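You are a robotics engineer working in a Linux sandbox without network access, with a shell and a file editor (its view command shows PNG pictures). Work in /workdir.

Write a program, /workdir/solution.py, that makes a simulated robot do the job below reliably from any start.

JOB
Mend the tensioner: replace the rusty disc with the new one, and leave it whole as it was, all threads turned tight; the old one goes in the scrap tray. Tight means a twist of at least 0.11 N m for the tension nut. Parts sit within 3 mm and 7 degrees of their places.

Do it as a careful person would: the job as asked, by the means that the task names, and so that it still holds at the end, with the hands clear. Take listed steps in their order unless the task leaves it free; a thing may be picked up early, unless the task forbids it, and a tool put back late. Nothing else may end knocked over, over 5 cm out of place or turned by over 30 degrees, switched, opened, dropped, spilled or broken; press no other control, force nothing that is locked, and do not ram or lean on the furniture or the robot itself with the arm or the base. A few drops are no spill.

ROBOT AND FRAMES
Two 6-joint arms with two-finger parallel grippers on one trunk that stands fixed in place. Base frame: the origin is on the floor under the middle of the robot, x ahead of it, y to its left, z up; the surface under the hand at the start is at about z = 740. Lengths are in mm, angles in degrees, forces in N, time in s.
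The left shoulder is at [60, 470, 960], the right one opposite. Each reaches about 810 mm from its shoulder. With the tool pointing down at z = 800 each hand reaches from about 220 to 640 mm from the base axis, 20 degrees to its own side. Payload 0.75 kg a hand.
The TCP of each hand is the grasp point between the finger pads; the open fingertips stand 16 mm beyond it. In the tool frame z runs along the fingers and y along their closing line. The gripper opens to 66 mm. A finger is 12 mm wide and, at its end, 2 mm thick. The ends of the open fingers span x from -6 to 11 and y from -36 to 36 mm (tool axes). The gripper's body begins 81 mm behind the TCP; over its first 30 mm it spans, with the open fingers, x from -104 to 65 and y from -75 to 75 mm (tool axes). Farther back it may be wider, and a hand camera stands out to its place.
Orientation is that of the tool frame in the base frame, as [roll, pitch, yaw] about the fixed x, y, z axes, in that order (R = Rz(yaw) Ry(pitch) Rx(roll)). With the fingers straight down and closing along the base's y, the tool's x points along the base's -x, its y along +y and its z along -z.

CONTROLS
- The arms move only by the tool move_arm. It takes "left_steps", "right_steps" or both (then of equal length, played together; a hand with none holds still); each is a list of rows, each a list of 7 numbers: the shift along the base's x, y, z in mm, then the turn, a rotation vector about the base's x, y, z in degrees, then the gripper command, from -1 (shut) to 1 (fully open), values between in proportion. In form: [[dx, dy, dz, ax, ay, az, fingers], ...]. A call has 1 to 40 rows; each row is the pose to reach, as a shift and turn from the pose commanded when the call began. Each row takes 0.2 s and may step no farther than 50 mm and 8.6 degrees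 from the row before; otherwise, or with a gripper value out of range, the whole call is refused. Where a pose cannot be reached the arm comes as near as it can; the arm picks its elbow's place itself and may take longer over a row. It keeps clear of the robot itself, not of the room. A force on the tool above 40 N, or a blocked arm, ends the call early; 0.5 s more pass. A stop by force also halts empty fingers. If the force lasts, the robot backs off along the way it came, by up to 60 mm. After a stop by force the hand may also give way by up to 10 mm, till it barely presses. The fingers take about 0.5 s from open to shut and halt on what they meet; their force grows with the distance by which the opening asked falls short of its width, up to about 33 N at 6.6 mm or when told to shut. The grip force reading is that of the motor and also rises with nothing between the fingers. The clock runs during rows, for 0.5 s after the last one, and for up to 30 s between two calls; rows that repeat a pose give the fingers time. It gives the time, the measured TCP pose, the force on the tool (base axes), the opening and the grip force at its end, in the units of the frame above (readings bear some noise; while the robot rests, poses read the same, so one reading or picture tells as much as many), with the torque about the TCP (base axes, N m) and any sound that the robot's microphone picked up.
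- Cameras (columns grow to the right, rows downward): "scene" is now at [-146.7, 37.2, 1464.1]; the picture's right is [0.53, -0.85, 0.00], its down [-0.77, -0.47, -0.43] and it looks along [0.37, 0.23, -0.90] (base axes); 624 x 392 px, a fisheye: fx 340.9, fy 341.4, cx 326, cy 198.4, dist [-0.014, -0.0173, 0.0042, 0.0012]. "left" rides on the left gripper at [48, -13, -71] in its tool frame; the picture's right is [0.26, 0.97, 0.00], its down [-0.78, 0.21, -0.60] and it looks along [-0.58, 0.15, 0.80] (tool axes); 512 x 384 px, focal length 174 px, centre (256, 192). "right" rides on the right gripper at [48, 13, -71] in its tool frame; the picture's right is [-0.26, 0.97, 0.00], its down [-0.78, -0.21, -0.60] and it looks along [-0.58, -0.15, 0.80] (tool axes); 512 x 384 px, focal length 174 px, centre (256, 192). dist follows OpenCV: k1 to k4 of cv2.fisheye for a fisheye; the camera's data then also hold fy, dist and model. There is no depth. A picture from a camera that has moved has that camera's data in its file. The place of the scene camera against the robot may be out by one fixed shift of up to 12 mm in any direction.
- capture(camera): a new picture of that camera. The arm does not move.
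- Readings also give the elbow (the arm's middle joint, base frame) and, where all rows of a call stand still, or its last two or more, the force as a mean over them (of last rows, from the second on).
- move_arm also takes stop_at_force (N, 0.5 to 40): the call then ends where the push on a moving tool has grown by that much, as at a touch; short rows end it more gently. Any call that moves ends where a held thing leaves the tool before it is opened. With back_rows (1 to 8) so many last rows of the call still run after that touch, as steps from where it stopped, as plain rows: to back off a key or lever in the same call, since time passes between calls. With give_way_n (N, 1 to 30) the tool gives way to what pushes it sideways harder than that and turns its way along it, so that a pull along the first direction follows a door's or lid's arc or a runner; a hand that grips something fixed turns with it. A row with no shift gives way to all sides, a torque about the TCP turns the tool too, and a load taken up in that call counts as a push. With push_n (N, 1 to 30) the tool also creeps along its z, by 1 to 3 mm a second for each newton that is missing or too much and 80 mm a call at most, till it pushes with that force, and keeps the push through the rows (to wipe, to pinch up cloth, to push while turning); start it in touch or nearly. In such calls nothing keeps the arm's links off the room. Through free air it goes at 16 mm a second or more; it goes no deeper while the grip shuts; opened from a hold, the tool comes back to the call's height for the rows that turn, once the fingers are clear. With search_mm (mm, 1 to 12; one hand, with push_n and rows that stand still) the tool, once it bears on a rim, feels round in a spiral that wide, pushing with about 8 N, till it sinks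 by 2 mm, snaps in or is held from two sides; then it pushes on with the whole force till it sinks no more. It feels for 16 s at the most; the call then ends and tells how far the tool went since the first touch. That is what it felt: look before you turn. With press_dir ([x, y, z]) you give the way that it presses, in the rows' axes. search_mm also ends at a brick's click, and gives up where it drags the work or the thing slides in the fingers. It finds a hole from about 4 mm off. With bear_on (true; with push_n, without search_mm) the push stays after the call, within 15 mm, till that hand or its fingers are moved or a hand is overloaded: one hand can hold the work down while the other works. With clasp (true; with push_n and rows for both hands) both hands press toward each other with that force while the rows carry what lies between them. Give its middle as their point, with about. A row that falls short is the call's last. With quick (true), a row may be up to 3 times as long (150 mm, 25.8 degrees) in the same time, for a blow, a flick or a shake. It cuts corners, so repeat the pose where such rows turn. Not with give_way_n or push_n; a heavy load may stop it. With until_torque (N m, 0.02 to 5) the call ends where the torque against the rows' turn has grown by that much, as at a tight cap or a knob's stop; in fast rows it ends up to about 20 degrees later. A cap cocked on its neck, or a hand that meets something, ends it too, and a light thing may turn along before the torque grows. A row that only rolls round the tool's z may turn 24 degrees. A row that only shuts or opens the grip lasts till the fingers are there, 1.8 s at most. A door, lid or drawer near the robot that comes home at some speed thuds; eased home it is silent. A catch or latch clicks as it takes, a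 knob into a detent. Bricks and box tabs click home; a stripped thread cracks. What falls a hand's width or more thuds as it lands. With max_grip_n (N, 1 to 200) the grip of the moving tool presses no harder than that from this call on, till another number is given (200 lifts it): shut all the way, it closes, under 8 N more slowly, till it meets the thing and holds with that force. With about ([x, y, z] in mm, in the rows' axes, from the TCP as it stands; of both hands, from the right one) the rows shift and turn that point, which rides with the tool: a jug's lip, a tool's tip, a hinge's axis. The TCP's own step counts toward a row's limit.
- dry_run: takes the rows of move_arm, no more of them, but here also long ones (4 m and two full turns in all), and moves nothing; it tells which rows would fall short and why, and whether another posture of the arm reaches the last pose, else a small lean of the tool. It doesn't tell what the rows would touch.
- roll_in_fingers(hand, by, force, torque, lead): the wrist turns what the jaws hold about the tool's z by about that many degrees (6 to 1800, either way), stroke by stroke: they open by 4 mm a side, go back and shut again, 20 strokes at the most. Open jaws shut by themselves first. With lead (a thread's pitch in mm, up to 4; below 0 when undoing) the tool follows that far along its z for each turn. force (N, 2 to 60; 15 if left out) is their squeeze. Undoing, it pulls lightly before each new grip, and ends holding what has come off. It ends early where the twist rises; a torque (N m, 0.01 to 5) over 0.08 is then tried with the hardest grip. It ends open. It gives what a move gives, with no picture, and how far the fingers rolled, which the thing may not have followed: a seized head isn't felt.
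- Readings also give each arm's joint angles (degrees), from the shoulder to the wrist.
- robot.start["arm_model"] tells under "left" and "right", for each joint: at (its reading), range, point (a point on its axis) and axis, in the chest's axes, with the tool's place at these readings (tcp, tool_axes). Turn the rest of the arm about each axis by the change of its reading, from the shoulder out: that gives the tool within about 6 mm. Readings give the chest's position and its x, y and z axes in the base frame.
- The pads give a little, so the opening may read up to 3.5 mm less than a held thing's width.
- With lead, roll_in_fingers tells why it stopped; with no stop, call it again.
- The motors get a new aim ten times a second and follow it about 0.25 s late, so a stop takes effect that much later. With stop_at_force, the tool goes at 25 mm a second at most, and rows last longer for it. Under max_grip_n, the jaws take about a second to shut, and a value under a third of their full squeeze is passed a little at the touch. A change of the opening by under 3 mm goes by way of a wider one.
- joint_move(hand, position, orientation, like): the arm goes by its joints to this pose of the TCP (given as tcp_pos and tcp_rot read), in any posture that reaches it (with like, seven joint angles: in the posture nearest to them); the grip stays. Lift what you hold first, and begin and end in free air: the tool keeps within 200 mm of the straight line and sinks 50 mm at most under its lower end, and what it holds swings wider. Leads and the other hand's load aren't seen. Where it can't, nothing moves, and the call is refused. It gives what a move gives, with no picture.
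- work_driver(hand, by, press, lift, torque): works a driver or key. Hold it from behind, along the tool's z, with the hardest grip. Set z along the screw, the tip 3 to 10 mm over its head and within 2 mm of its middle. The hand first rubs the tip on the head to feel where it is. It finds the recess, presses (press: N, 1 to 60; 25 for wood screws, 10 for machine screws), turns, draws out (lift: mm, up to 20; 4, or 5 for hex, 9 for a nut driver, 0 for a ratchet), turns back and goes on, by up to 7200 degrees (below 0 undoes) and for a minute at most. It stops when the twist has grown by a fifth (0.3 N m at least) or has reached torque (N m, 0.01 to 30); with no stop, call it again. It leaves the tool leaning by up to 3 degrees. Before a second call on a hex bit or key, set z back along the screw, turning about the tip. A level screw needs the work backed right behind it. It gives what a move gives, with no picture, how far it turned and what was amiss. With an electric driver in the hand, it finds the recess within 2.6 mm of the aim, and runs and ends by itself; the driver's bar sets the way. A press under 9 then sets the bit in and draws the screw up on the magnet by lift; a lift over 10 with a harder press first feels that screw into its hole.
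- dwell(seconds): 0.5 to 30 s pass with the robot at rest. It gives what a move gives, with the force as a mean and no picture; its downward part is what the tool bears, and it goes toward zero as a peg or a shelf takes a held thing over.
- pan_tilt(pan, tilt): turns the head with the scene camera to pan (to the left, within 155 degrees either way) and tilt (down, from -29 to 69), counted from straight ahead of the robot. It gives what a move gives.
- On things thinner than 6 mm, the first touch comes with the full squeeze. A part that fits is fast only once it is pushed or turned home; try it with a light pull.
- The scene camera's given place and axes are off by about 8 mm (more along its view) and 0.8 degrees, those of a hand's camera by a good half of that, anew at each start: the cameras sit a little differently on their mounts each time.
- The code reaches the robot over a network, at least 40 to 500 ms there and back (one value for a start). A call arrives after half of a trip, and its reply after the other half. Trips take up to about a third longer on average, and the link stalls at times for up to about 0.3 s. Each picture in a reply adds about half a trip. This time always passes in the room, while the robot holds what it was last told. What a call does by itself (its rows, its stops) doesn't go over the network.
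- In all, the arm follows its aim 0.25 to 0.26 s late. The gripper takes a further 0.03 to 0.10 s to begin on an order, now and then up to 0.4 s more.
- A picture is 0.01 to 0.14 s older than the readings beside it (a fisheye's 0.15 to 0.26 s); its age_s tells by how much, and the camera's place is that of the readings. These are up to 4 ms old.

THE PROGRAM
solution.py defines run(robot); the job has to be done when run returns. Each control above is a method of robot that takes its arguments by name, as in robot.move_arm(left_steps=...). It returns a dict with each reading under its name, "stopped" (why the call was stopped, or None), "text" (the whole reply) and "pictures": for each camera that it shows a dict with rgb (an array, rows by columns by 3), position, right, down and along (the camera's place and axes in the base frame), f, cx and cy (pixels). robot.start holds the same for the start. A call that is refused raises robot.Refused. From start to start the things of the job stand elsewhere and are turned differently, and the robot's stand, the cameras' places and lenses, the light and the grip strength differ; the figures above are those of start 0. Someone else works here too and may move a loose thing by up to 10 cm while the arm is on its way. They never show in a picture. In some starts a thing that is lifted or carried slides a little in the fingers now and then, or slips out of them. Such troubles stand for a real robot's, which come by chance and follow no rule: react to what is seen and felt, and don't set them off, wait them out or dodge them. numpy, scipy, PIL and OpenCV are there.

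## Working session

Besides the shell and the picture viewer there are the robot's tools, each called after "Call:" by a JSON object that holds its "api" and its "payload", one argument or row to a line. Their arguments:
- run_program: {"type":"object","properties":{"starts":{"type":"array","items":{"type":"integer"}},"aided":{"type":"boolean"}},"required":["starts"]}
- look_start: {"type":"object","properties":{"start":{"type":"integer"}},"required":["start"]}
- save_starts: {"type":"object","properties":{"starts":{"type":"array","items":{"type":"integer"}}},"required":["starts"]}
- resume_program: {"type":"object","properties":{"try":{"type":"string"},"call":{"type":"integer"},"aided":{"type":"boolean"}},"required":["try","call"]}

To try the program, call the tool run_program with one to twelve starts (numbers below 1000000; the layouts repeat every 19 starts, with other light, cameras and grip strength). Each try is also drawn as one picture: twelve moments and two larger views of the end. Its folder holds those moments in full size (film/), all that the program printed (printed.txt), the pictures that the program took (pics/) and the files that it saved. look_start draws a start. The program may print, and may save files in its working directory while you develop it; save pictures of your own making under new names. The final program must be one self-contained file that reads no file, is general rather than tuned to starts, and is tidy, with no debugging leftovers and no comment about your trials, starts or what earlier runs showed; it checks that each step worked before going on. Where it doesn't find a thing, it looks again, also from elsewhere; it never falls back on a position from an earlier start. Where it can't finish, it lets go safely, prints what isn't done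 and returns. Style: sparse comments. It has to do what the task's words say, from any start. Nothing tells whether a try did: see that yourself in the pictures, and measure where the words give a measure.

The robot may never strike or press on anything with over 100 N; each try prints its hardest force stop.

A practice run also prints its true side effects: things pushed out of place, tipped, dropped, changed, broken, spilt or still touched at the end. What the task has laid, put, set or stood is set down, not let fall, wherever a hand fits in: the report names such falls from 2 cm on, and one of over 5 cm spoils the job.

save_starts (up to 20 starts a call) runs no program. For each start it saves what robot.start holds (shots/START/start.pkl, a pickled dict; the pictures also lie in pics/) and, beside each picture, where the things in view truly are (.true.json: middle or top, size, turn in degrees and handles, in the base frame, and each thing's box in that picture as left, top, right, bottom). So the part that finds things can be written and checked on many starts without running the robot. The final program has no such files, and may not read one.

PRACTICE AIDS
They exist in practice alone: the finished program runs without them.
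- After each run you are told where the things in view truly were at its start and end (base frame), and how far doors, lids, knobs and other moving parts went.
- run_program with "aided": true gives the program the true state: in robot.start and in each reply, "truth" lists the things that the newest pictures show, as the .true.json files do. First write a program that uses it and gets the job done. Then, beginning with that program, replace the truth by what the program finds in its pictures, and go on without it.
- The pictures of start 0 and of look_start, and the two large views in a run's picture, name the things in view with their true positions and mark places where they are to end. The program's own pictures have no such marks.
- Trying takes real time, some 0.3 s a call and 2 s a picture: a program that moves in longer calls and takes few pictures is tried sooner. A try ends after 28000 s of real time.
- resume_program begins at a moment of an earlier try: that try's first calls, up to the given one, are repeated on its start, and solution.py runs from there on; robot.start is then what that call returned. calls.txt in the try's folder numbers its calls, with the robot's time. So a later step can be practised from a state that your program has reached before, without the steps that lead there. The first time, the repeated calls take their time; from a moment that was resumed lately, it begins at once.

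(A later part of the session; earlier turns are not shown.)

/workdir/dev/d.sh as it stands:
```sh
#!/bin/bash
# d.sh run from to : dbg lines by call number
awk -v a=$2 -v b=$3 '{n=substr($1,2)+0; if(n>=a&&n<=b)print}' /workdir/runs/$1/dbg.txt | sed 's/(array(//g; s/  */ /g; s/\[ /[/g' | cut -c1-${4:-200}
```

```bash
cd /workdir && dev/d.sh 024_start17 24 72 250 | grep -v '!' | sed 's/dq.*F /F /; s/shift.*tilt/tilt/; s/look right [^ ]* /look /; s/on_post tension nut//' | cut -c1-130; cat dev/strokes.py | head -20
```

```text
[24 39s] mv r 2 tcp [-13.1 -13.7 850. ] err [-0.2 0.4 -1. ] F [15.5, 15.9, 1.9] g 44.7
[26 43s] look tcp [-14.66 -14.46 850.87] tilt [0.73 1.39] gap 30.5 block [-13.65 -14.83 0.81] [-14., -14., 795.]), -89.0, 0)
[26 43s] ==  True err [0.3 -0.7 1.2] tilt 0/0 [-14., -14., 843.]), 118.0, 0) 0.69
[28 48s] mv r 1 tcp [-12.8 -16.4 853.1] err [0.7 -0.7 1.4] F [10.7, 9.3, 0.2] g 44.5
[29 50s] mv r 1 tcp [-13.3 -16.1 853.3] err [0.2 -0.4 0.2] F [-3.2, -3.4, -2.5] g 44.5
[31 54s] look tcp [-16.68 -14.19 853.87] tilt [0.47 1.31] gap 30.9 block [-15.37 -14.72 1.9 ] [-16., -15., 795.]), -88.0, 0)
[31 54s] ==  True err [0.4 0.5 -0.1] tilt 1/0 [-16., -15., 844.]), -15.0, 0) 0.76
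[33 60s] mv r 1 tcp [-16.3 -15.9 848.9] err [-1. -0.3 -2.7] F [18.0, 16.5, -0.1] g 44.0
[34 61s] mv r 1 tcp [-15. -15.8 851.1] err [0.3 -0.3 -0.2] F [-4.9, -5.1, -2.4] g 44.0
[36 66s] look tcp [-19.02 -15.26 852.07] tilt [0.44 0.9 ] gap 30.8 block [-17.19 -16.02 2.66] [-18., -16., 795.]), -87.0, 0)
[36 66s] ==  True err [-0.1 0.9 -1.9] tilt 2/0 [-18., -16., 845.]), -143.0, 0) 0.76
[38 71s] mv r 1 tcp [-17.3 -16.6 852.6] err [-0.2 0.2 0.4] F [-13.4, -12.6, -4.6] g 44.1
[40 76s] look tcp [-21.64 -16.12 853.93] tilt [0.04 0.26] gap 31.1 block [-19.93 -16.84 4.31] [-20., -17., 795.]), -86.0, 0)
[40 76s] ==  True err [-0.8 1.1 -1.4] tilt 2/0 [-20., -17., 845.]), 97.0, 0) 0.73
[42 81s] mv r 1 tcp [-20.4 -17.5 850.1] err [-0.6 0. -1. ] F [0.8, 1.1, -0.6] g 44.0
[44 86s] look tcp [-24.28 -19.5 849.38] tilt [-0.84 -0.67] gap 29.1 block [-23.17 -20.76 3.01] [-23., -21., 795.]), -87.0, 1)
[44 86s] ==  True err [-1.1 1.7 -2.8] tilt 4/1 [-22., -21., 847.]), -29.0, 1) 0.65
[46 91s] mv r 1 tcp [-25.5 -20.6 851.3] err [-2.5 0.8 -0.4] F [5.8, 5.8, -0.9] g 43.7
[47 93s] mv r 1 tcp [-22.9 -20.5 851.4] err [0.2 0.9 0.1] F [11.5, 10.6, 2.2] g 43.7
[48 94s] mv r 1 tcp [-22.6 -23.1 852.1] err [0.4 -1.7 0.8] F [-9.6, -10.6, -2.6] g 43.7
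[49 96s] mv r 1 tcp [-23.6 -20.8 852.5] err [-0.5 0.7 0.3] F [2.0, 2.2, -1.0] g 43.7
[51 100s] look tcp [-25.98 -20.75 853.74] tilt [-0.06 -0.13] gap 31.0 block [-25.06 -21.22 4.06] [-26., -22., 795.]), -86.0, 0)
[51 100s] ==  True err [-0.2 1.4 -2. ] tilt 3/0 [-26., -22., 847.]), -147.0, 0) 0.70
[53 105s] mv r 1 tcp [-25. -22.5 849.7] err [-0.1 -0.6 -2.9] F [0.7, 1.6, -2.9] g 44.1
[54 107s] mv r 1 tcp [-24.8 -21.5 852.8] err [0.1 0.3 0.2] F [4.6, 4.0, 0.6] g 44.1
[56 112s] look tcp [-27.7 -21.76 853.72] tilt [-0.51 -0.36] gap 30.8 block [-26.42 -22.53 4.51] [-27., -23., 795.]), -85.0, 0)
[56 112s] ==  True err [0.5 0.9 -0.3] tilt 1/0 [-27., -23., 847.]), 91.0, 0) 0.67
[58 117s] mv r 1 tcp [-26. -23.7 856.6] err [0.2 -0.5 1.6] F [-1.7, -1.1, -1.2] g 43.7
[59 118s] mv r 1 tcp [-25.4 -22.5 853.3] err [0.8 0.6 -0.9] F [9.6, 10.4, 0.6] g 43.7
[60 120s] mv r 1 tcp [-25.6 -22.7 855.3] err [0.5 0.4 2. ] F [3.7, 3.3, -0.4] g 43.7
[63 128s] mv r 4 tcp [-29.5 -20.8 859.6] err [-0.5 -0.6 -4.1] F [-4.4, -3.6, -7.0] g 31.0
[64 128s] look tcp [-29.12 -22.9 859.3 ] tilt [-1.57 -1.25] gap 31.0 block [-28.26 -23.43 5.87] [-29., -24., 795.]), -84.0, 0)
[64 128s] ==  True err [0.5 0.8 -0.5] tilt 1/0 [-29., -24., 848.]), -29.0, 0) 0.66
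[66 133s] mv r 1 tcp [-27.9 -24.6 854.1] err [0.2 -0.5 -0.9] F [0.9, 0.2, -3.4] g 44.2
[69 141s] mv r 4 tcp [-30.2 -21. 863.1] err [0.8 0.8 0.6] F [-6.0, -5.0, -2.2] g 30.9
[70 141s] look tcp [-30.7 -23.67 863.24] tilt [-0.5 -0.34] gap 30.9 block [-30.63 -24.35 7.41] [-31., -25., 795.]), -83.0, 0)
[70 141s] ==  True err [0.4 1.1 0.2] tilt 0/0 [-30., -25., 856.]), -142.0, 0) 0.74
[72 142s] look tcp [-29.94 -24.18 863.53] tilt [-0.33 -0.48] gap 30.7 block [-30.85 -24.39 7.5 ] [-31., -25., 795.]), -83.0, 0)
[72 142s] == in_hand tension nut [1.05 -0.12 7.17] off 0.6 err [0.1 0.6 0.4] tilt 1/0 0.76
[72 142s] >> park tension nut
exec(open('/workdir/dev/lib.py').read())
for d in sys.argv[1:]:
    L=load('/workdir/runs/'+d); print(d); T={}
    prev=None
    for i,(n,k,o) in enumerate(L):
        T0=dict(T)
        for t in o.get('truth') or []: T[t['name']]=t
        side='left' if 'left_steps' in k else 'right'
        if n=='move_arm' and prev is not None and 'max_grip_n' in k:
            dq=np.array(o[side+'_joint angles'])-prev[side+'_joint angles']
            if abs(dq[6])>20 and 'tensioner block' in T:
                b0,b1=T0['tensioner block'],T['tensioner block']; n0,n1=T0['tension nut'],T['tension nut']
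                print(i,side[0],k['max_grip_n'],'dq6 %.0f'%dq[6],'slip %.0f'%((n1['yaw']-n0['yaw']+dq[6]*(1 if side=='right' else -1)+180)%360-180),'block',np.array(b1['centre'])-b0['centre'],b1['yaw']-b0['yaw'],b1.get('tilt'),'tcp',(np.array(o[side+'_tcp_pos'])-prev[side+'_tcp_pos']).round(1),'gap',o[side+'_finger_gap'],o[side+'_gripper_force'],'z',n1['centre'][2],'STOP' if o['stopped'] else '')
        if 'left_tcp_pos' in o: prev=o
```

```bash
cd /workdir && cat > dev/m.sh <<'X'
#!/bin/bash
/workdir/dev/d.sh $1 $2 $3 300 | grep -v -E "None \['stops so far[^,]*, the hardest at 40 N'\]$" | sed 's/dq.*F /F /; s/shift.*tilt/tilt/; s/tension //; s/\. / /g; s/\.,/,/g; s/ [0-9]*s\]/]/' | cut -c1-${4:-140}
X
chmod +x dev/m.sh; dev/m.sh 024_start26 140 200 | head -70
```

```text
[140] look left 71/4.999999999976648 tcp [84.51 58.16 792.89] tilt [-1.93 -4.81] gap 48.1 block [-5.47 -5.36 3.06] [-5, -4, 795.]), -87.0, 0
[140] == see new disc True err [1 -0.7 -0.2] tilt 19/19 0.80
[141] mv l 2 tcp [84.7 54.4 763.3] err [0.4 -2.2 0 ] F [7.0, -7.1, -1.2] g 48.1
[142] mv l 1 tcp [84.9 55.3 766.3] err [0.5 -1.2 3 ] F [-21.1, 19.4, 0.4] g 48.1
[143] mv l 1 tcp [86.3 54.2 769.9] err [1.9 -2.3 6.6] F [-25.4, 23.1, 2.1] g 48.1
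[144] mv l 1 tcp [83.9 56.4 763 ] err [-0.6 -0 -0.3] F [25.7, -22.7, 1.8] g 47.6
[145] look left 32/0.0 tcp [83.86 56.06 763.25] tilt [-3.23 -4.22] gap 47.6 block [-5.6 -5.35 3.04] [-5, -4, 795.]), -87.0, 0)
[145] == see new disc True err [0.8 -1.2 0.4] tilt 19/19 0.86
[147] ! move_arm stopped in row 3 (left hand): the force on the tool passed its limit at 40 N (the readings are from after the stop); the co
[147] mv l 5 tcp [84.3 52.3 771.7] err [0.2 -3.8 -16.7] F [-27.5, 25.4, 3.9] g 32.5
[148] look left 43/0.4999999999979948 tcp [84.36 52.7 770.97] tilt [-2.48 -4.99] gap 32.5 block [-5.54 -5.35 3.05] [-5, -4, 795.]), -87.0, 0
[148] == in_hand new disc [2.77 0.17 12.52] off 16.5 err [0.2 -0.4 0.5] tilt 19/19 0.78
[148] >> park new disc
[150] ! move_arm stopped in row 4 (left hand): the force on the tool passed its limit at 40 N (the readings are from after the stop); the co
[150] mv l 23 tcp [83.7 53.7 781.4] err [181.3 -34.2 -59.5] F [-27.5, 24.9, 2.3] g 32.5
[152] mv l 22 tcp [-97.5 86.2 839.2] err [0.1 -1.6 -1.6] F [6.5, -9.3, -4.1] g 32.5
[153] look left 61/1.2499999999751066 tcp [-98.74 87.92 837.71] tilt [3.86 -18.78] gap 32.5 block [-5.38 -5.34 3.01] [-5, -4, 795.]), -87.0,
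[153] == in_hand new disc [2.77 0.17 12.52] off 16.5 err [-0.3 -0.6 -1 ] tilt 3/4 0.00
[153] >> set_down new disc
[154] mv l 11 tcp [-101.5 100 775.4] err [-1 -1.6 0.7] F [2.0, -0.7, -1.1] g 32.5
[155] mv l 5 tcp [-100.4 102.2 766.8] err [0.1 0.6 1 ] F [-3.2, 2.0, -4.1] g 32.5
[157] mv l 4 tcp [-101.4 102.6 799 ] err [-0.7 0.3 -0.4] F [4.4, -4.8, -1.4] g 46.3
[158] look left 55/2.4999999999491807 tcp [-101.09 103.27 798.82] tilt [3.41 -19.24] gap 46.3 block [-4.68 -5.31 2.63] [-5, -4, 795.]), -87.
[158] == see new disc True err [-0.2 0.9 0.2] tilt 0/0 0.89
[158] >> pick new disc
[159] mv l 15 tcp [-102 103.6 945.4] err [-0.9 0.3 0.1] F [1.6, -0.7, -1.2] g 46.3
[163] mv r 43 tcp [-99 103.5 798.6] err [0.6 0.2 0.3] F [-8.4, -22.1, -0.4] g 48.4
[164] look right 68/2.999999999971308 tcp [-100 104.24 799.51] tilt [1.78 5.37] gap 48.4 block [-4.9 -4.11 2.84] [-5, -4, 795.]), -87.0, 0)
[164] == see new disc True err [0.2 1.2 -0.4] tilt 0/0 0.97
[165] mv r 2 tcp [-98.5 104.5 766 ] err [0.7 0.9 -0.1] F [-8.0, -16.3, 0.2] g 48.4
[166] mv r 1 tcp [-97.4 106.9 775.5] err [1.6 3.1 9.5] F [-11.5, -29.2, 2.8] g 48.4
[167] mv r 1 tcp [-99.1 103.7 764.5] err [0.1 -0.3 -1.6] F [10.6, 29.0, 0.5] g 48.4
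[168] mv r 1 tcp [-97 108.4 773.9] err [2.2 4.2 7.8] F [-9.2, -23.0, 3.3] g 48.4
[169] mv r 1 tcp [-98.3 104.8 764.5] err [0.9 0.5 -1.5] F [-7.2, -17.9, -0.2] g 48.4
[170] mv r 1 tcp [-97.1 107.2 774.1] err [2.1 2.6 8.1] F [2.5, 9.1, 3.6] g 48.4
[171] mv r 1 tcp [-97 106.4 774.1] err [2.2 1.8 8.1] F [-12.0, -27.8, 2.9] g 48.4
[172] ! move_arm None ['right hand out of reach, approached as far as the arm can: row 1 (row 1: joint 2 at its end (1 is at the shoulder); 
[172] mv r 1 tcp [-97.6 105.7 771.6] err [1.9 0.9 5.6] F [4.4, 10.6, 2.0] g 48.4
[174] mv r 1 tcp [-97.4 105.5 772.2] err [1.7 1.8 8.9] F [-10.2, -23.4, 1.8] g 48.4
[175] mv r 1 tcp [-97.3 105.7 772 ] err [2.1 1.9 8.7] F [-10.1, -24.6, 2.2] g 48.4
[176] mv r 1 tcp [-97.7 105.6 770.3] err [2.2 1.6 7 ] F [-10.5, -25.4, 1.9] g 48.4
[177] mv r 1 tcp [-97.3 106.8 772.6] err [1.9 3.2 9.2] F [-10.0, -24.9, 2.0] g 48.4
[178] mv r 1 tcp [-99.4 108.2 775 ] err [-0.3 3.6 9 ] F [-8.4, -23.8, 0.8] g 48.4
[179] mv r 1 tcp [-99.1 107.2 775.3] err [0.1 3.5 11.9] F [-11.1, -27.9, 3.9] g 48.4
[180] mv r 1 tcp [-97 107.6 775.5] err [2.2 3.9 12.1] F [-10.9, -28.1, 3.4] g 48.4
[181] mv r 1 tcp [-97.7 106.6 771.4] err [1.5 2.9 8 ] F [-6.1, -16.1, 2.6] g 48.4
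[182] mv r 1 tcp [-97.6 107.1 771 ] err [1.3 2.6 5 ] F [4.8, 13.0, 0.1] g 48.4
[183] look right 49/0.0 tcp [-98.51 107.33 771.58] tilt [1.02 2.34] gap 48.4 block [-4.89 -4.23 2.83] [-5, -4, 795.]), -87.0, 0)
[183] == see new disc True err [0.3 1.6 -0.8] tilt 0/0 0.97
[184] mv r 1 tcp [-98.1 106.4 767.6] err [1 2.3 1.4] F [5.6, 14.4, -0.5] g 48.3
[185] mv r 1 tcp [-99 104.8 767.6] err [0.1 0.7 1.4] F [-4.5, -10.2, -1.1] g 48.4
[186] mv r 1 tcp [-98.6 105 770.3] err [0.5 0.9 4.1] F [-8.6, -20.2, 0.9] g 48.4
[187] mv r 1 tcp [-98.2 106.3 771.3] err [1 2.4 5.9] F [-9.6, -23.3, 1.8] g 48.4
[188] mv r 1 tcp [-98.7 105.3 768.1] err [0.4 1.1 2 ] F [4.3, 9.2, -1.0] g 48.4
[189] mv r 1 tcp [-98.3 105.7 770.6] err [0.7 1.5 4.5] F [-9.8, -22.4, 1.7] g 48.4
[190] mv r 1 tcp [-98.7 105.1 767.3] err [0.4 0.7 1.1] F [-1.9, -3.7, 1.4] g 48.4
[191] look right 49/0.0 tcp [-99.64 103.13 764.9 ] tilt [1.89 4.53] gap 48.4 block [-4.92 -4.02 2.81] [-5, -4, 795.]), -87.0, 0)
[191] == see new disc True err [0.2 1.4 -0.3] tilt 0/0 0.93
[192] mv r 1 tcp [-99.1 103.4 764.9] err [0.1 -0.5 -1.2] F [3.4, 7.5, -2.0] g 48.4
[193] mv r 1 tcp [-99.7 103.2 764.9] err [-0.5 -0.6 -1.2] F [11.9, 28.8, -1.9] g 48.4
[194] mv r 1 tcp [-98.9 103.8 765.7] err [0.4 0.1 -0.4] F [3.3, 9.2, -1.8] g 48.4
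[195] look right 46/0.0 tcp [-99.47 103.28 765.67] tilt [2.87 6.45] gap 48.4 block [-4.92 -4.01 2.81] [-5, -4, 795.]), -87.0, 0)
[195] == see new disc True err [0.2 1.6 -0.4] tilt 0/0 0.94
[197] mv r 5 tcp [-98.9 102.7 787.2] err [0.2 -1.1 -4 ] F [-5.7, -15.5, -2.9] g 32.4
[198] look right 50/0.9999999999907401 tcp [-99.47 102.13 787.11] tilt [2.27 5.64] gap 32.4 block [-4.93 -3.78 2.86] [-5, -4, 795.]), -87.0,
[198] == in_hand new disc [2.47 -0.06 12.74] off 7.4 err [0.2 1.1 -0.8] tilt 1/1 0.89
[198] >> put_on new disc
[199] mv r 18 tcp [-6.8 -3.4 866.1] err [-2.4 -0.5 -5.2] F [8.0, 10.7, -2.4] g 32.4
[200] look right 118/37.99999999968987 tcp [-7.17 -4.71 866.28] tilt [3.51 4.68] gap 32.4 block [-5.1 -3.88 2.42] [-5, -4, 795.]), -87.0, 0)
[200] == in_hand new disc [2.47 -0.06 12.74] off 7.4 err [-0.7 0.3 0.4] tilt 2/2 0.00
```

```bash
cd /workdir && dev/m.sh 024_start9 88 104 | head -20;  dev/m.sh 024_start9 214 266 | grep -v "mv r 1 " | head -50
```

```text
[88] mv r 1 tcp [-12.6 -12.8 854.3] err [0.2 0.1 -0.6] F [12.7, 14.3, 0.8] g 43.6
[91] ! move_arm stopped in row 7 (right hand): the force on the tool passed its limit at 40 N (the readings are from after the stop); the co
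[91] mv r 4 tcp [-13.8 -15.9 852.4] err [-1.8 -2.7 -7.2] F [19.2, 22.4, 6.9] g 29.9
[92] look right 143/32.749999999733355 tcp [-14.92 -13.43 852.14] tilt [-0.23 -0.19] gap 29.9 block [-17.05 -12.79 2.09] [-18, -13, 795.]), 
[92] == on_post nut True err [0.9 0.2 -0.4] tilt 0/0 [-18, -13, 848.]), -63.0, 0) 0.75
[94] mv r 4 tcp [-15 -15.3 852.6] err [-0.1 -1.9 -6.6] F [1.6, 0.9, -6.1] g 29.9
[95] look right 144/32.74999999973238 tcp [-15.72 -13 852.38] tilt [-0.28 -0.31] gap 29.9 block [-18.24 -12.4 2.24] [-18, -12, 795.]), -88.0
[95] == on_post nut True err [-0.1 -0.3 -0.4] tilt 1/0 [-18, -12, 848.]), -63.0, 0) 0.78
[97] mv r 1 tcp [-17.4 -12.7 856.2] err [0.5 0.3 0.9] F [-13.2, -16.6, -5.0] g 44.1
[100] mv r 4 tcp [-10.9 -12.5 868.5] err [0.5 0.6 4.6] F [-2.0, -1.9, 0.6] g 30.5
[101] look right 138/31.999999999711367 tcp [-11.93 -10.1 868.38] tilt [0.96 0.63] gap 30.5 block [-17.24 -10.29 2.16] [-16, -10, 795.]), -8
[101] == on_post nut False [-16, -9, 860.]), 174.0, 1) 0.14
[101] ## SLIP in unscrew nut_height gap 30.5 []
[103] mv r 2 tcp [-9.7 -10.5 885.2] err [0.6 0.7 4 ] F [-7.4, -7.4, -2.8] g 43.6
[104] >> locate nut
[214] mv r 4 tcp [-97.8 55 791.2] err [1.2 0.8 -1.3] F [0.7, -0.4, -2.4] g 24.7
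[215] look right 89/17.499999999911154 tcp [-97.04 56.39 791.44] tilt [0.48 1.22] gap 24.7 block [-14.74 -11.34 23.76] [-15, -11, 795.]), -6
[215] == in_hand spring cup [4.47 -0.15 14.71] off 2.9 err [-0.5 0.3 -1.4] tilt 2/1 0.89
[215] >> put_on spring cup
[216] mv r 17 tcp [-12 -7.8 877.1] err [0.5 0.4 3.4] F [1.7, 2.3, 0.3] g 24.7
[217] look right 125/44.999999999601094 tcp [-10.39 -7.6 876.79] tilt [2.07 2.19] gap 24.7 block [-14.72 -11.34 23.64] [-15, -11, 795.]), -6
[217] == in_hand spring cup [4.47 -0.15 14.71] off 2.9 err [-0.5 -0.6 -0.1] tilt 0/2 0.00
[222] mv r 5 tcp [-11.2 -7 861.8] err [1.1 1.3 4.6] F [17.8, 21.7, 6.9] g 24.7
[223] mv r 4 tcp [-11 -6.6 862 ] err [1.5 1.8 5.8] F [18.0, 24.0, 6.9] g 24.7
[224] mv r 4 tcp [-10.5 -6.2 872.6] err [0.3 0.1 -1.1] F [3.4, 2.8, -0.5] g 24.7
[225] look right 126/44.99999999961091 tcp [-9.87 -5.86 872.5 ] tilt [1.81 1.92] gap 24.7 block [-14.79 -11.35 23.64] [-15, -11, 795.]), -66
[225] == in_hand spring cup [4.47 -0.15 14.71] off 2.9 err [-0.1 0.1 -0.4] tilt 1/1 0.00
[230] mv r 6 tcp [-12.4 -7.8 860.7] err [0.1 0.5 3.5] F [-11.3, -13.6, -1.8] g 24.7
[231] mv r 4 tcp [-12.5 -7.9 861.3] err [-0 0.4 5.1] F [-16.9, -20.9, -4.2] g 24.7
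[232] mv r 5 tcp [-12.6 -7.3 878 ] err [-0.1 0.5 4.3] F [-17.3, -20.4, -4.5] g 24.7
[233] look right 127/44.99999999959624 tcp [-11.76 -6.72 878.23] tilt [1.91 2.13] gap 24.7 block [-14.62 -11.37 23.52] [-15, -11, 795.]), -6
[233] == in_hand spring cup [4.47 -0.15 14.71] off 2.9 err [0 -0.7 -0.7] tilt 0/2 0.00
[240] mv r 5 tcp [-10.4 -7.8 861.8] err [0.7 0.7 4.7] F [-9.3, -10.3, -0.8] g 24.7
[241] mv r 4 tcp [-9.5 -6.8 862 ] err [1.6 1.9 5.8] F [16.7, 19.8, 7.6] g 24.7
[242] mv r 4 tcp [-9.1 -5.9 877.4] err [0.3 0.7 3.7] F [-18.0, -22.0, -4.7] g 24.7
[243] mv r 7 tcp [-13.6 -9.2 867.2] err [-1.2 -0.9 -6.5] F [-10.0, -12.5, -6.9] g 24.7
[244] look right 130/42.999999999626 tcp [-13 -8.89 867.14] tilt [1.18 1.31] gap 24.7 block [-14.52 -11.31 23.42] [-15, -11, 795.]), -66.0, 
[244] == in_hand spring cup [4.47 -0.15 14.71] off 2.9 err [-0.4 -0.1 -0.7] tilt 2/3 0.00
[251] mv r 5 tcp [-10.9 -5.7 861.1] err [0.9 1.2 3.9] F [17.9, 22.1, 5.8] g 24.7
[252] mv r 5 tcp [-11.2 -4.9 873.6] err [-0.3 0.8 -0.1] F [9.5, 12.3, 1.5] g 24.7
[253] look right 128/44.999999999609706 tcp [-10.64 -4.44 873.72] tilt [1.83 2.14] gap 24.7 block [-14.69 -11.44 23.73] [-15, -11, 795.]), -
[253] == in_hand spring cup [4.47 -0.15 14.71] off 2.9 err [0.1 -0.5 -0.2] tilt 1/7 0.00
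[257] mv r 5 tcp [-13.3 -8.1 859.5] err [0.3 -0.2 2.3] F [-17.4, -20.0, -4.1] g 24.7
[258] mv r 3 tcp [-13.4 -7.8 858.2] err [0.3 0.1 2 ] F [-16.6, -19.2, -3.7] g 24.7
[259] mv r 6 tcp [-13.2 -6.8 872.7] err [0.2 1 -1 ] F [17.2, 21.2, 2.7] g 24.7
[260] look right 128/43.99999999961511 tcp [-12.5 -6.27 872.41] tilt [1.82 2.01] gap 24.7 block [-14.61 -11.39 23.61] [-15, -12, 795.]), -66
[260] == in_hand spring cup [4.47 -0.15 14.71] off 2.9 err [-0.7 0.7 -0.5] tilt 1/7 0.00
[264] mv r 5 tcp [-12.9 -8.7 857.3] err [-0.2 0.8 0.1] F [-13.7, -16.6, -5.7] g 24.7
[264] >> slide_down spring cup
[265] mv r 3 tcp [-12.7 -8.6 850.4] err [-0.5 -0.4 0.1] F [-14.8, -18.5, -4.0] g 24.7
[266] mv r 7 tcp [-12.4 -8.2 836.3] err [-0.2 0 2 ] F [5.8, 8.5, 4.4] g 24.7
```

```bash
cd /workdir; wc -l src/*.py; cat src/10_base.py; cat src/40_arm.py
```

```text
   80 src/10_base.py
  217 src/20_view.py
  263 src/30_parts.py
  293 src/40_arm.py
  656 src/50_job.py
 1509 total
"""Mend the thread tensioner: strip the post, scrap the rusty disc, rebuild with the new one.

Positions are in the kit frame (mm): origin on the floor under the post, x toward the
board's nearer long edge, z up. The hand cameras tie each arm to that frame.
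"""
from contextlib import suppress
from dataclasses import dataclass, field
from functools import partial

import cv2
import numpy as np
from scipy.spatial.transform import Rotation

TABLE, BOARD, PLATE, POST_TOP = 740.0, 748.0, 782.3, 841.0
BOARD_LO, BOARD_HI = (-130.0, -190.0, TABLE), (70.0, 190.0, BOARD)
PLATE_LO, PLATE_HI = (-29.95, -44.95, 768.0), (29.95, 44.95, PLATE)
BOARD_BOX, PLATE_BOX = (BOARD_LO, BOARD_HI, 0.5, (36, 68)), (PLATE_LO, PLATE_HI, 1.55, (16, 24))
TRAY_FLOOR, TRAY_RIM = 752.0, 770.0
TRAY_BOX = ((-45.0, -55.0, BOARD), (45.0, 55.0, TRAY_RIM), 1.0, (16, 20))
BOARD_TINT = np.array([0.72, 1.0, 1.2])
ZONE = ((-230, -300), (180, 300))
OPEN, TIP = 66.0, 16.3
UP = np.array([0.0, 0.0, 1.0])
JOINTS = [0, 1, 3, 4, 5, 6]


class Trouble(Exception):
    """A step that could not be done."""


class Slip(Exception):
    """A part is not where it was thought to be."""


def rot(vector):
    return cv2.Rodrigues(np.radians(np.array(vector, float)))[0]


def rotvec(matrix):
    return Rotation.from_matrix(matrix).as_rotvec(degrees=True)


def from_rpy(angles):
    return Rotation.from_euler("xyz", angles, degrees=True).as_matrix()


def from_axes(axes):
    u, _, v = np.linalg.svd(np.array(axes, float).T)
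    return u @ v


def down(heading, lean=0.0):
    """Fingers down, the hand camera looking toward this heading, the tips leaning that way."""
    return rot([0, 0, heading]) @ np.diag([-1.0, 1.0, -1.0]) @ rot([0, -lean, 0])


def norm(v):
    return np.linalg.norm(v, axis=-1)


def unit(v):
    return v / (norm(v)[..., None] + 1e-12)


def angle_between(a, b):
    return np.degrees(np.arccos(np.clip(a @ b, -1, 1)))


def robust_fit(residuals, x, prior, information, scale, sigma, rounds=4):
    """Gauss-Newton with Cauchy weights and a Gaussian prior; gives x and its information."""
    x = np.array(x, float)
    for _ in range(rounds):
        r = residuals(x)
        jac = np.array([(residuals(x + 0.01 * e) - r) / 0.01 for e in np.eye(len(x))]).T
        weighted = jac.T / (1 + (r / scale) ** 2) / sigma ** 2
        total = weighted @ jac + information
        x -= np.linalg.solve(total, weighted @ r + information @ (x - prior))
    return x, total


class Chain:
    """Kinematics of one arm in the base frame; angles in degrees."""

    def __init__(self, model, chest):
        self.zero = np.array(model["at"])[JOINTS]
        self.ranges = np.array(model["range"])[JOINTS]
        self.points = np.array(model["point"])[JOINTS] + chest
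        self.axes = unit(np.array(model["axis"])[JOINTS])
        self.tool = (np.array(model["tcp"]) + chest, from_axes(model["tool_axes"]))
        self.shoulder = self.points[1]
        self.span = norm(self.points[2] - self.points[1]) + norm(self.points[4] - self.points[2])
        self.hand = norm(self.tool[0] - self.points[4])

    def forward(self, q, jacobian=False):
        turn, shift, axes, points = np.eye(3), np.zeros(3), [], []
        for axis, point, angle in zip(self.axes, self.points, q - self.zero):
            axes.append(turn @ axis)
            points.append(turn @ point + shift)
            step = rot(axis * angle)
            turn, shift = turn @ step, shift + turn @ (point - step @ point)
        pose = (turn @ self.tool[0] + shift, turn @ self.tool[1])
        if not jacobian:
            return pose
        return pose, np.vstack([np.radians(np.cross(axes, pose[0] - points)).T, np.array(axes).T])

    def inverse(self, pose, q):
        q = np.array(q, float)
        for _ in range(60):
            (place, axes), jac = self.forward(q, True)
            error = np.r_[pose[0] - place, rotvec(pose[1] @ axes.T)]
            if np.abs(error).max() < 2e-3:
                break
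            step = np.linalg.solve(jac.T @ jac + 1e-3 * np.eye(6), jac.T @ error)
            q += step * min(1, 8 / np.abs(step).max())
            q[2] = max(q[2], 16.0)
        return q

    def blend(self, q, pose):
        """Joint angles made finer by the pose reading."""
        (place, axes), jac = self.forward(q, True)
        weighted = jac.T * np.array([0.3, 0.3, 0.3, 0.7, 0.7, 0.7])
        error = np.r_[pose[0] - place, rotvec(pose[1] @ axes.T)]
        return q + np.linalg.solve(weighted @ jac + np.eye(6), weighted @ error)


class Arm:
    """One arm, moved by its joints with allowance for their sag and friction."""

    def __init__(self, robot, side):
        self.robot, self.side = robot, side
        self.sign = 1 if side == "left" else -1
        self.chain = Chain(robot.start["arm_model"][side], np.round(robot.start["chest position"]))
        self.spin = np.sign(self.chain.axes[5] @ self.chain.tool[1][:, 2])
        self.kit = (np.zeros(3), np.eye(3))
        self.error = np.zeros(12)  # joint offsets, a shift of the whole arm, the block's x, y and yaw
        self.doubt = np.diag(np.array([1.5, 0.6, 0.6, 3, 2.5, 3, 12, 12, 3, 1, 1, 1]) ** 2.0)
        self.trim = np.zeros((2, 6))
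        self.cast = np.ones(3)
        self.opening = OPEN
        self.command = self.looked_from = None
        self.read(robot.start)
        place, axes = self.chain.forward(self.q)
        view = View(robot.start["pictures"][side])
        self.given_mount = (axes.T @ (view.pose[0] - place), axes.T @ view.pose[1])
        self.mount = fit_mount(view, self.given_mount)

    def read(self, reply):
        self.reply = reply
        pose = (np.array(reply[self.side + "_tcp_pos"]), from_rpy(reply[self.side + "_tcp_rot"]))
        self.q = self.chain.blend(np.array(reply[self.side + "_joint angles"])[JOINTS], pose)
        self.gap = reply[self.side + "_finger_gap"]

    def twist(self):
        """The torque that resists a clockwise turn of the tool, with the joint's friction."""
        return -from_rpy(self.reply[self.side + "_tcp_rot"])[:, 2] @ self.reply[self.side + "_moment"]

    def pose(self, q=None, error=None):
        """The tool's true pose in the kit frame."""
        error = self.error if error is None else error
        place, axes = self.chain.forward((self.q if q is None else q) + error[:6])
        return (place + error[6:9] - self.kit[0]) @ self.kit[1], self.kit[1].T @ axes

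    def where(self, point):
        place, axes = self.pose()
        return place + axes @ point

    def shoulder(self):
        return (self.chain.shoulder + self.error[6:9] - self.kit[0]) @ self.kit[1]

    def distance(self, spot):
        """Level distance from the shoulder to a spot."""
        return norm(np.asarray(spot)[..., :2] - self.shoulder()[:2])

    def heading(self, spot):
        way = spot[:2] - self.shoulder()[:2]
        return np.degrees(np.arctan2(way[1], way[0]))

    def within_reach(self, target, axes, point, elbow):
        """These tool axes, leaning outward as far as it takes to keep the elbow bent."""
        way = target - self.shoulder()
        outward = np.cross(unit(way * [1, 1, 0]), UP)
        limit = self.chain.span * np.cos(np.radians(elbow - 11.3) / 2)
        hand = axes @ (point + self.chain.hand * UP)
        if norm(way - hand) < limit:
            return axes
        lean = 0
        for step in 32 / 2 ** np.arange(10):
            lean += step * (norm(way - rot(outward * (lean + step)) @ hand) > limit)
        return rot(outward * lean) @ axes

    def joints_for(self, target, axes, point, near):
        """Joint readings that put a point of the tool at the target."""
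        axes = self.kit[1] @ self.within_reach(target, axes, point, np.interp(target[2], (860, 930), (38, 45)))
        place = self.kit[0] + self.kit[1] @ target - self.error[6:9] - axes @ point
        return self.chain.inverse((place, axes), near + self.error[:6]) - self.error[:6]

    def reaches(self, target, axes, point):
        q = self.joints_for(target, axes, point, self.q * [1, 1, 1, 0, 1, 0])
        return q[2] > 35 and (q > self.chain.ranges[:, 0] + 3).all() and (q < self.chain.ranges[:, 1] - 3).all()

    def lag(self, q, way):
        """Reading less command of each joint when it slides that way (0: at ease)."""
        lever = norm((self.chain.forward(q)[0] - self.chain.shoulder)[:2])
        sag = np.array([0, 0.003 * lever, 0.35, 0, 0, 0])
        friction = np.array([0.13, 0.0023 * lever, 0.45, 0.15, 0.22, 0.13])
        sag += self.trim.mean(0)
        friction += (self.trim[0] - self.trim[1]) / 2
        return sag - way * friction

    def jump(self, pose):
        """Go to a base-frame pose by the joints, which also fixes what is commanded."""
        angles = Rotation.from_matrix(pose[1]).as_euler("xyz", degrees=True)
        self.read(self.robot.joint_move(hand=self.side, position=pose[0].tolist(), orientation=angles.tolist(),
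                                        like=np.insert(self.q, 2, 0.0).tolist()))
        self.command = None if self.reply["stopped"] else pose

    def send(self, commands, openings=None, **options):
        """Play joint commands as rows; False if the call was cut short."""
        if self.command is None:
            self.resume()
        rows = []
        for i, q in enumerate(commands):
            pose = self.chain.forward(q)
            opening = self.opening if openings is None else openings[i]
            rows.append(np.r_[pose[0] - self.command[0], rotvec(pose[1] @ self.command[1].T),
                              np.clip(2 * opening / OPEN - 1, -1, 1)])
        lead = 1 + int(max(norm(rows[0][:3]) / 45, norm(rows[0][3:6]) / 8))
        rows = [np.r_[rows[0][:6] * i / lead, rows[0][6]] for i in range(1, lead)] + rows
        self.read(self.robot.move_arm(**{self.side + "_steps": np.array(rows).tolist()}, **options))
        self.opening = opening
        self.command = None if self.reply["stopped"] or "out of reach" in self.reply["text"] else pose
        return self.command is not None

    def resume(self):
        for _ in range(3):
            self.jump(self.chain.forward(self.q - self.lag(self.q, 0)))
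            if self.command is not None:
                return
        raise Trouble(f"the {self.side} arm is blocked")

    def follow(self, path, learn=True):
        """Take the joints through a list of readings and leave them at ease."""
        path = np.vstack([self.q, path])
        steps = np.diff(path, axis=0)
        busy = np.abs(path - path[0]).max(0) > [0.02, 0.04, 0.1, 0.05, 0.05, 0.2]
        ways = np.sign(steps) * busy
        commands = [path[0] - self.lag(path[0], 0.8 * ways[0])]
        commands += [q - self.lag(q, way) for q, way in zip(path[1:], ways)]
        commands += [commands[-1], path[-1] - self.lag(path[-1], 0)]
        if not all(self.send(commands[i:i + 36]) for i in range(0, len(commands), 36)):
            return False
        if learn:
            slid = (path[-1] - path[max(0, len(path) - 5)]) * ways[-1] > 0.25
            miss = np.clip(self.q - path[-1], -0.4, 0.4)
            self.trim[(ways[-1] > 0).astype(int), range(6)] += 0.35 * miss * slid
            self.trim = np.clip(self.trim, -0.8, 0.8)
        return True

    def line(self, q, target, axes, point, stride):
        """Joint readings along a straight line from the posture q, the wrist staying in its range."""
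        place, start = self.pose(q)
        place = place + start @ point
        swung = rot(np.degrees(np.cross(start[:, 2], axes[:, 2]))) @ start
        spin = rotvec(swung.T @ axes)[2]
        sweep = (self.heading(target) - self.heading(place) + 180) % 360 - 180
        spin -= 360 * round((self.spin * q[5] + spin + sweep) / 360)
        swing = rotvec(axes @ (start @ rot(spin * UP)).T)
        count = int(max(1, np.ceil(norm(target - place) / stride), np.ceil((norm(swing) + abs(spin)) / 6)))
        path = []
        for share in np.arange(1, count + 1) / count:
            turned = rot(share * swing) @ start @ rot(share * spin * UP)
            q = self.joints_for(place + share * (target - place), turned, point, q)
            path.append(q)
        return path

    def move(self, target, axes, point, stride=20.0, learn=True):
        """Carry a point of the tool along a straight line to the target."""
        return self.follow(self.line(self.q, target, axes, point, stride), learn)

    def nudge(self, target, point, level_only, extra):
        """A small correction of position by the joints that do it most cleanly.

        A joint that sticks is owed an extra push, which is given back for the next nudge.
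        """
        error = target - self.where(point)
        joints = [0, 4] if level_only else [0, 4, 1]
        jac = np.zeros((3, 6))
        for j in joints:
            place, axes = self.pose(self.q + 0.1 * np.eye(6)[j])
            jac[:, j] = (place + axes @ point - self.where(point)) / 0.1
        before, step = self.q, np.zeros(6)
        step[joints] = np.linalg.solve(jac[:len(joints), joints], error[:len(joints)])
        extra = extra * (extra * step > 0)
        self.follow([before + np.clip(step + extra, -1.5, 1.5)], learn=False)
        return np.clip(extra + 0.5 * step, -0.25, 0.25) * ((self.q - before) * step < 0.25 * step ** 2)

    def settle(self, target, axes, point, across, along):
        """Move there and correct until the point is within these level and upright bounds, which slowly widen."""
        for allowed in (1.5, 4.5, 4.5):
            if norm(target - self.where(point)) > 4 or norm(rotvec(axes @ self.pose()[1].T)) > allowed:
                self.move(target, axes, point)
        extra = 0
        for leeway in np.linspace(1, 2, 16):
            error = (target - self.where(point)) / leeway
            if norm(error[:2]) < across and abs(error[2]) < along:
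                return True
            extra = self.nudge(target, point, abs(error[2]) < 0.8 * along, extra)
        return False

    def fingers(self, opening, rows=2, **options):
        self.send([self.q - self.lag(self.q, 0)] * rows, [opening] * rows, **options)

    def roll(self, by, opening, stride=23.0, **options):
        """Set the fingers, then turn the last joint alone; positive is anticlockwise from above."""
        count = int(np.ceil(abs(by) / stride))
        spin = -self.spin * np.eye(6)[5]
        rest = self.q - self.lag(self.q, 0)
        commands = [rest] * (1 if opening == self.opening else 3 if opening else 5)
        commands += [rest + spin * by * (i + 1) / count for i in range(count)]
        before = self.q
        self.send(commands, [opening] * len(commands), **options)
        return (self.q - before) @ spin

    def look(self):
        """A hand picture in the kit frame; its edges correct the arm's calibration."""
        view = View(self.robot.capture(camera=self.side)["pictures"][self.side])
        view.balance(self.cast)
        axes = view.pose[1] @ self.given_mount[1].T
        self.q = self.chain.blend(self.q, (view.pose[0] - axes @ self.given_mount[0], axes))
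        self.mount = self.mount or fit_mount(view, self.given_mount)
        if self.mount is None:
            return None
        if self.looked_from is None:
            starts = [np.r_[np.zeros(6), x, y, 0, self.error[9:]] for x in (0, -20, 20) for y in (0, -20, 20)]
            fits = [self.match(view, start, (24, 16, 10, 6, 3, 2)) for start in starts]
        else:
            way = 3 + np.abs(self.q - self.looked_from)[:5].sum() + 0.05 * abs(self.q - self.looked_from)[5]
            self.doubt += np.diag(np.repeat([0, 0.01 * way, 0.03 * way, 1.5], 3) ** 2)
            fits = [self.match(view, self.error, reaches) for reaches in ((10, 6, 3, 2), (18, 10, 6, 3, 2))]
        agreeing, on_plate, error, doubt = max(fits, key=lambda fit: fit[0] + 6 * (fit is fits[0]))
        if agreeing >= (85 if self.looked_from is None else 20):
            self.error, self.doubt, self.looked_from = error, doubt, self.q
        if self.looked_from is None:
            return None
        view.pose, view.tool, view.shows_plate = self.eye(self.error), self.pose(), on_plate >= 15
        for finger in finger_points(self.gap, (0, 60)).reshape(2, -1, 3):
            view.hide(view.tool[0] + finger @ view.tool[1].T)
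        cast = colour_cast(view)
        view.balance(cast)
        self.cast *= cast
        return view

    def eye(self, error):
        place, axes = self.pose(error=error)
        return place + axes @ self.mount[0], axes @ self.mount[1]

    def match(self, view, error, reaches):
        def misfit(error):
            eye = self.eye(error)
            return np.r_[view.misfit(*board, eye), view.misfit(*plate, seen_from(eye, error[9:]))]

        information = np.linalg.inv(self.doubt)
        for reach in reaches:
            board = box_edges(view, self.eye(error), reach, BOARD_BOX, board_edge)
            plate = box_edges(view, seen_from(self.eye(error), error[9:]), reach, PLATE_BOX, plate_edge)
            error, total = robust_fit(misfit, error, self.error, information, reach / 5, 0.4 + reach / 8, 3)
        agree = np.abs(misfit(error)) < 0.5
        return agree.sum(), agree[len(board[0]):] @ norm(plate[2]), error, np.linalg.inv(total)

    def post(self, height):
        return np.r_[self.error[9:11], height]
```

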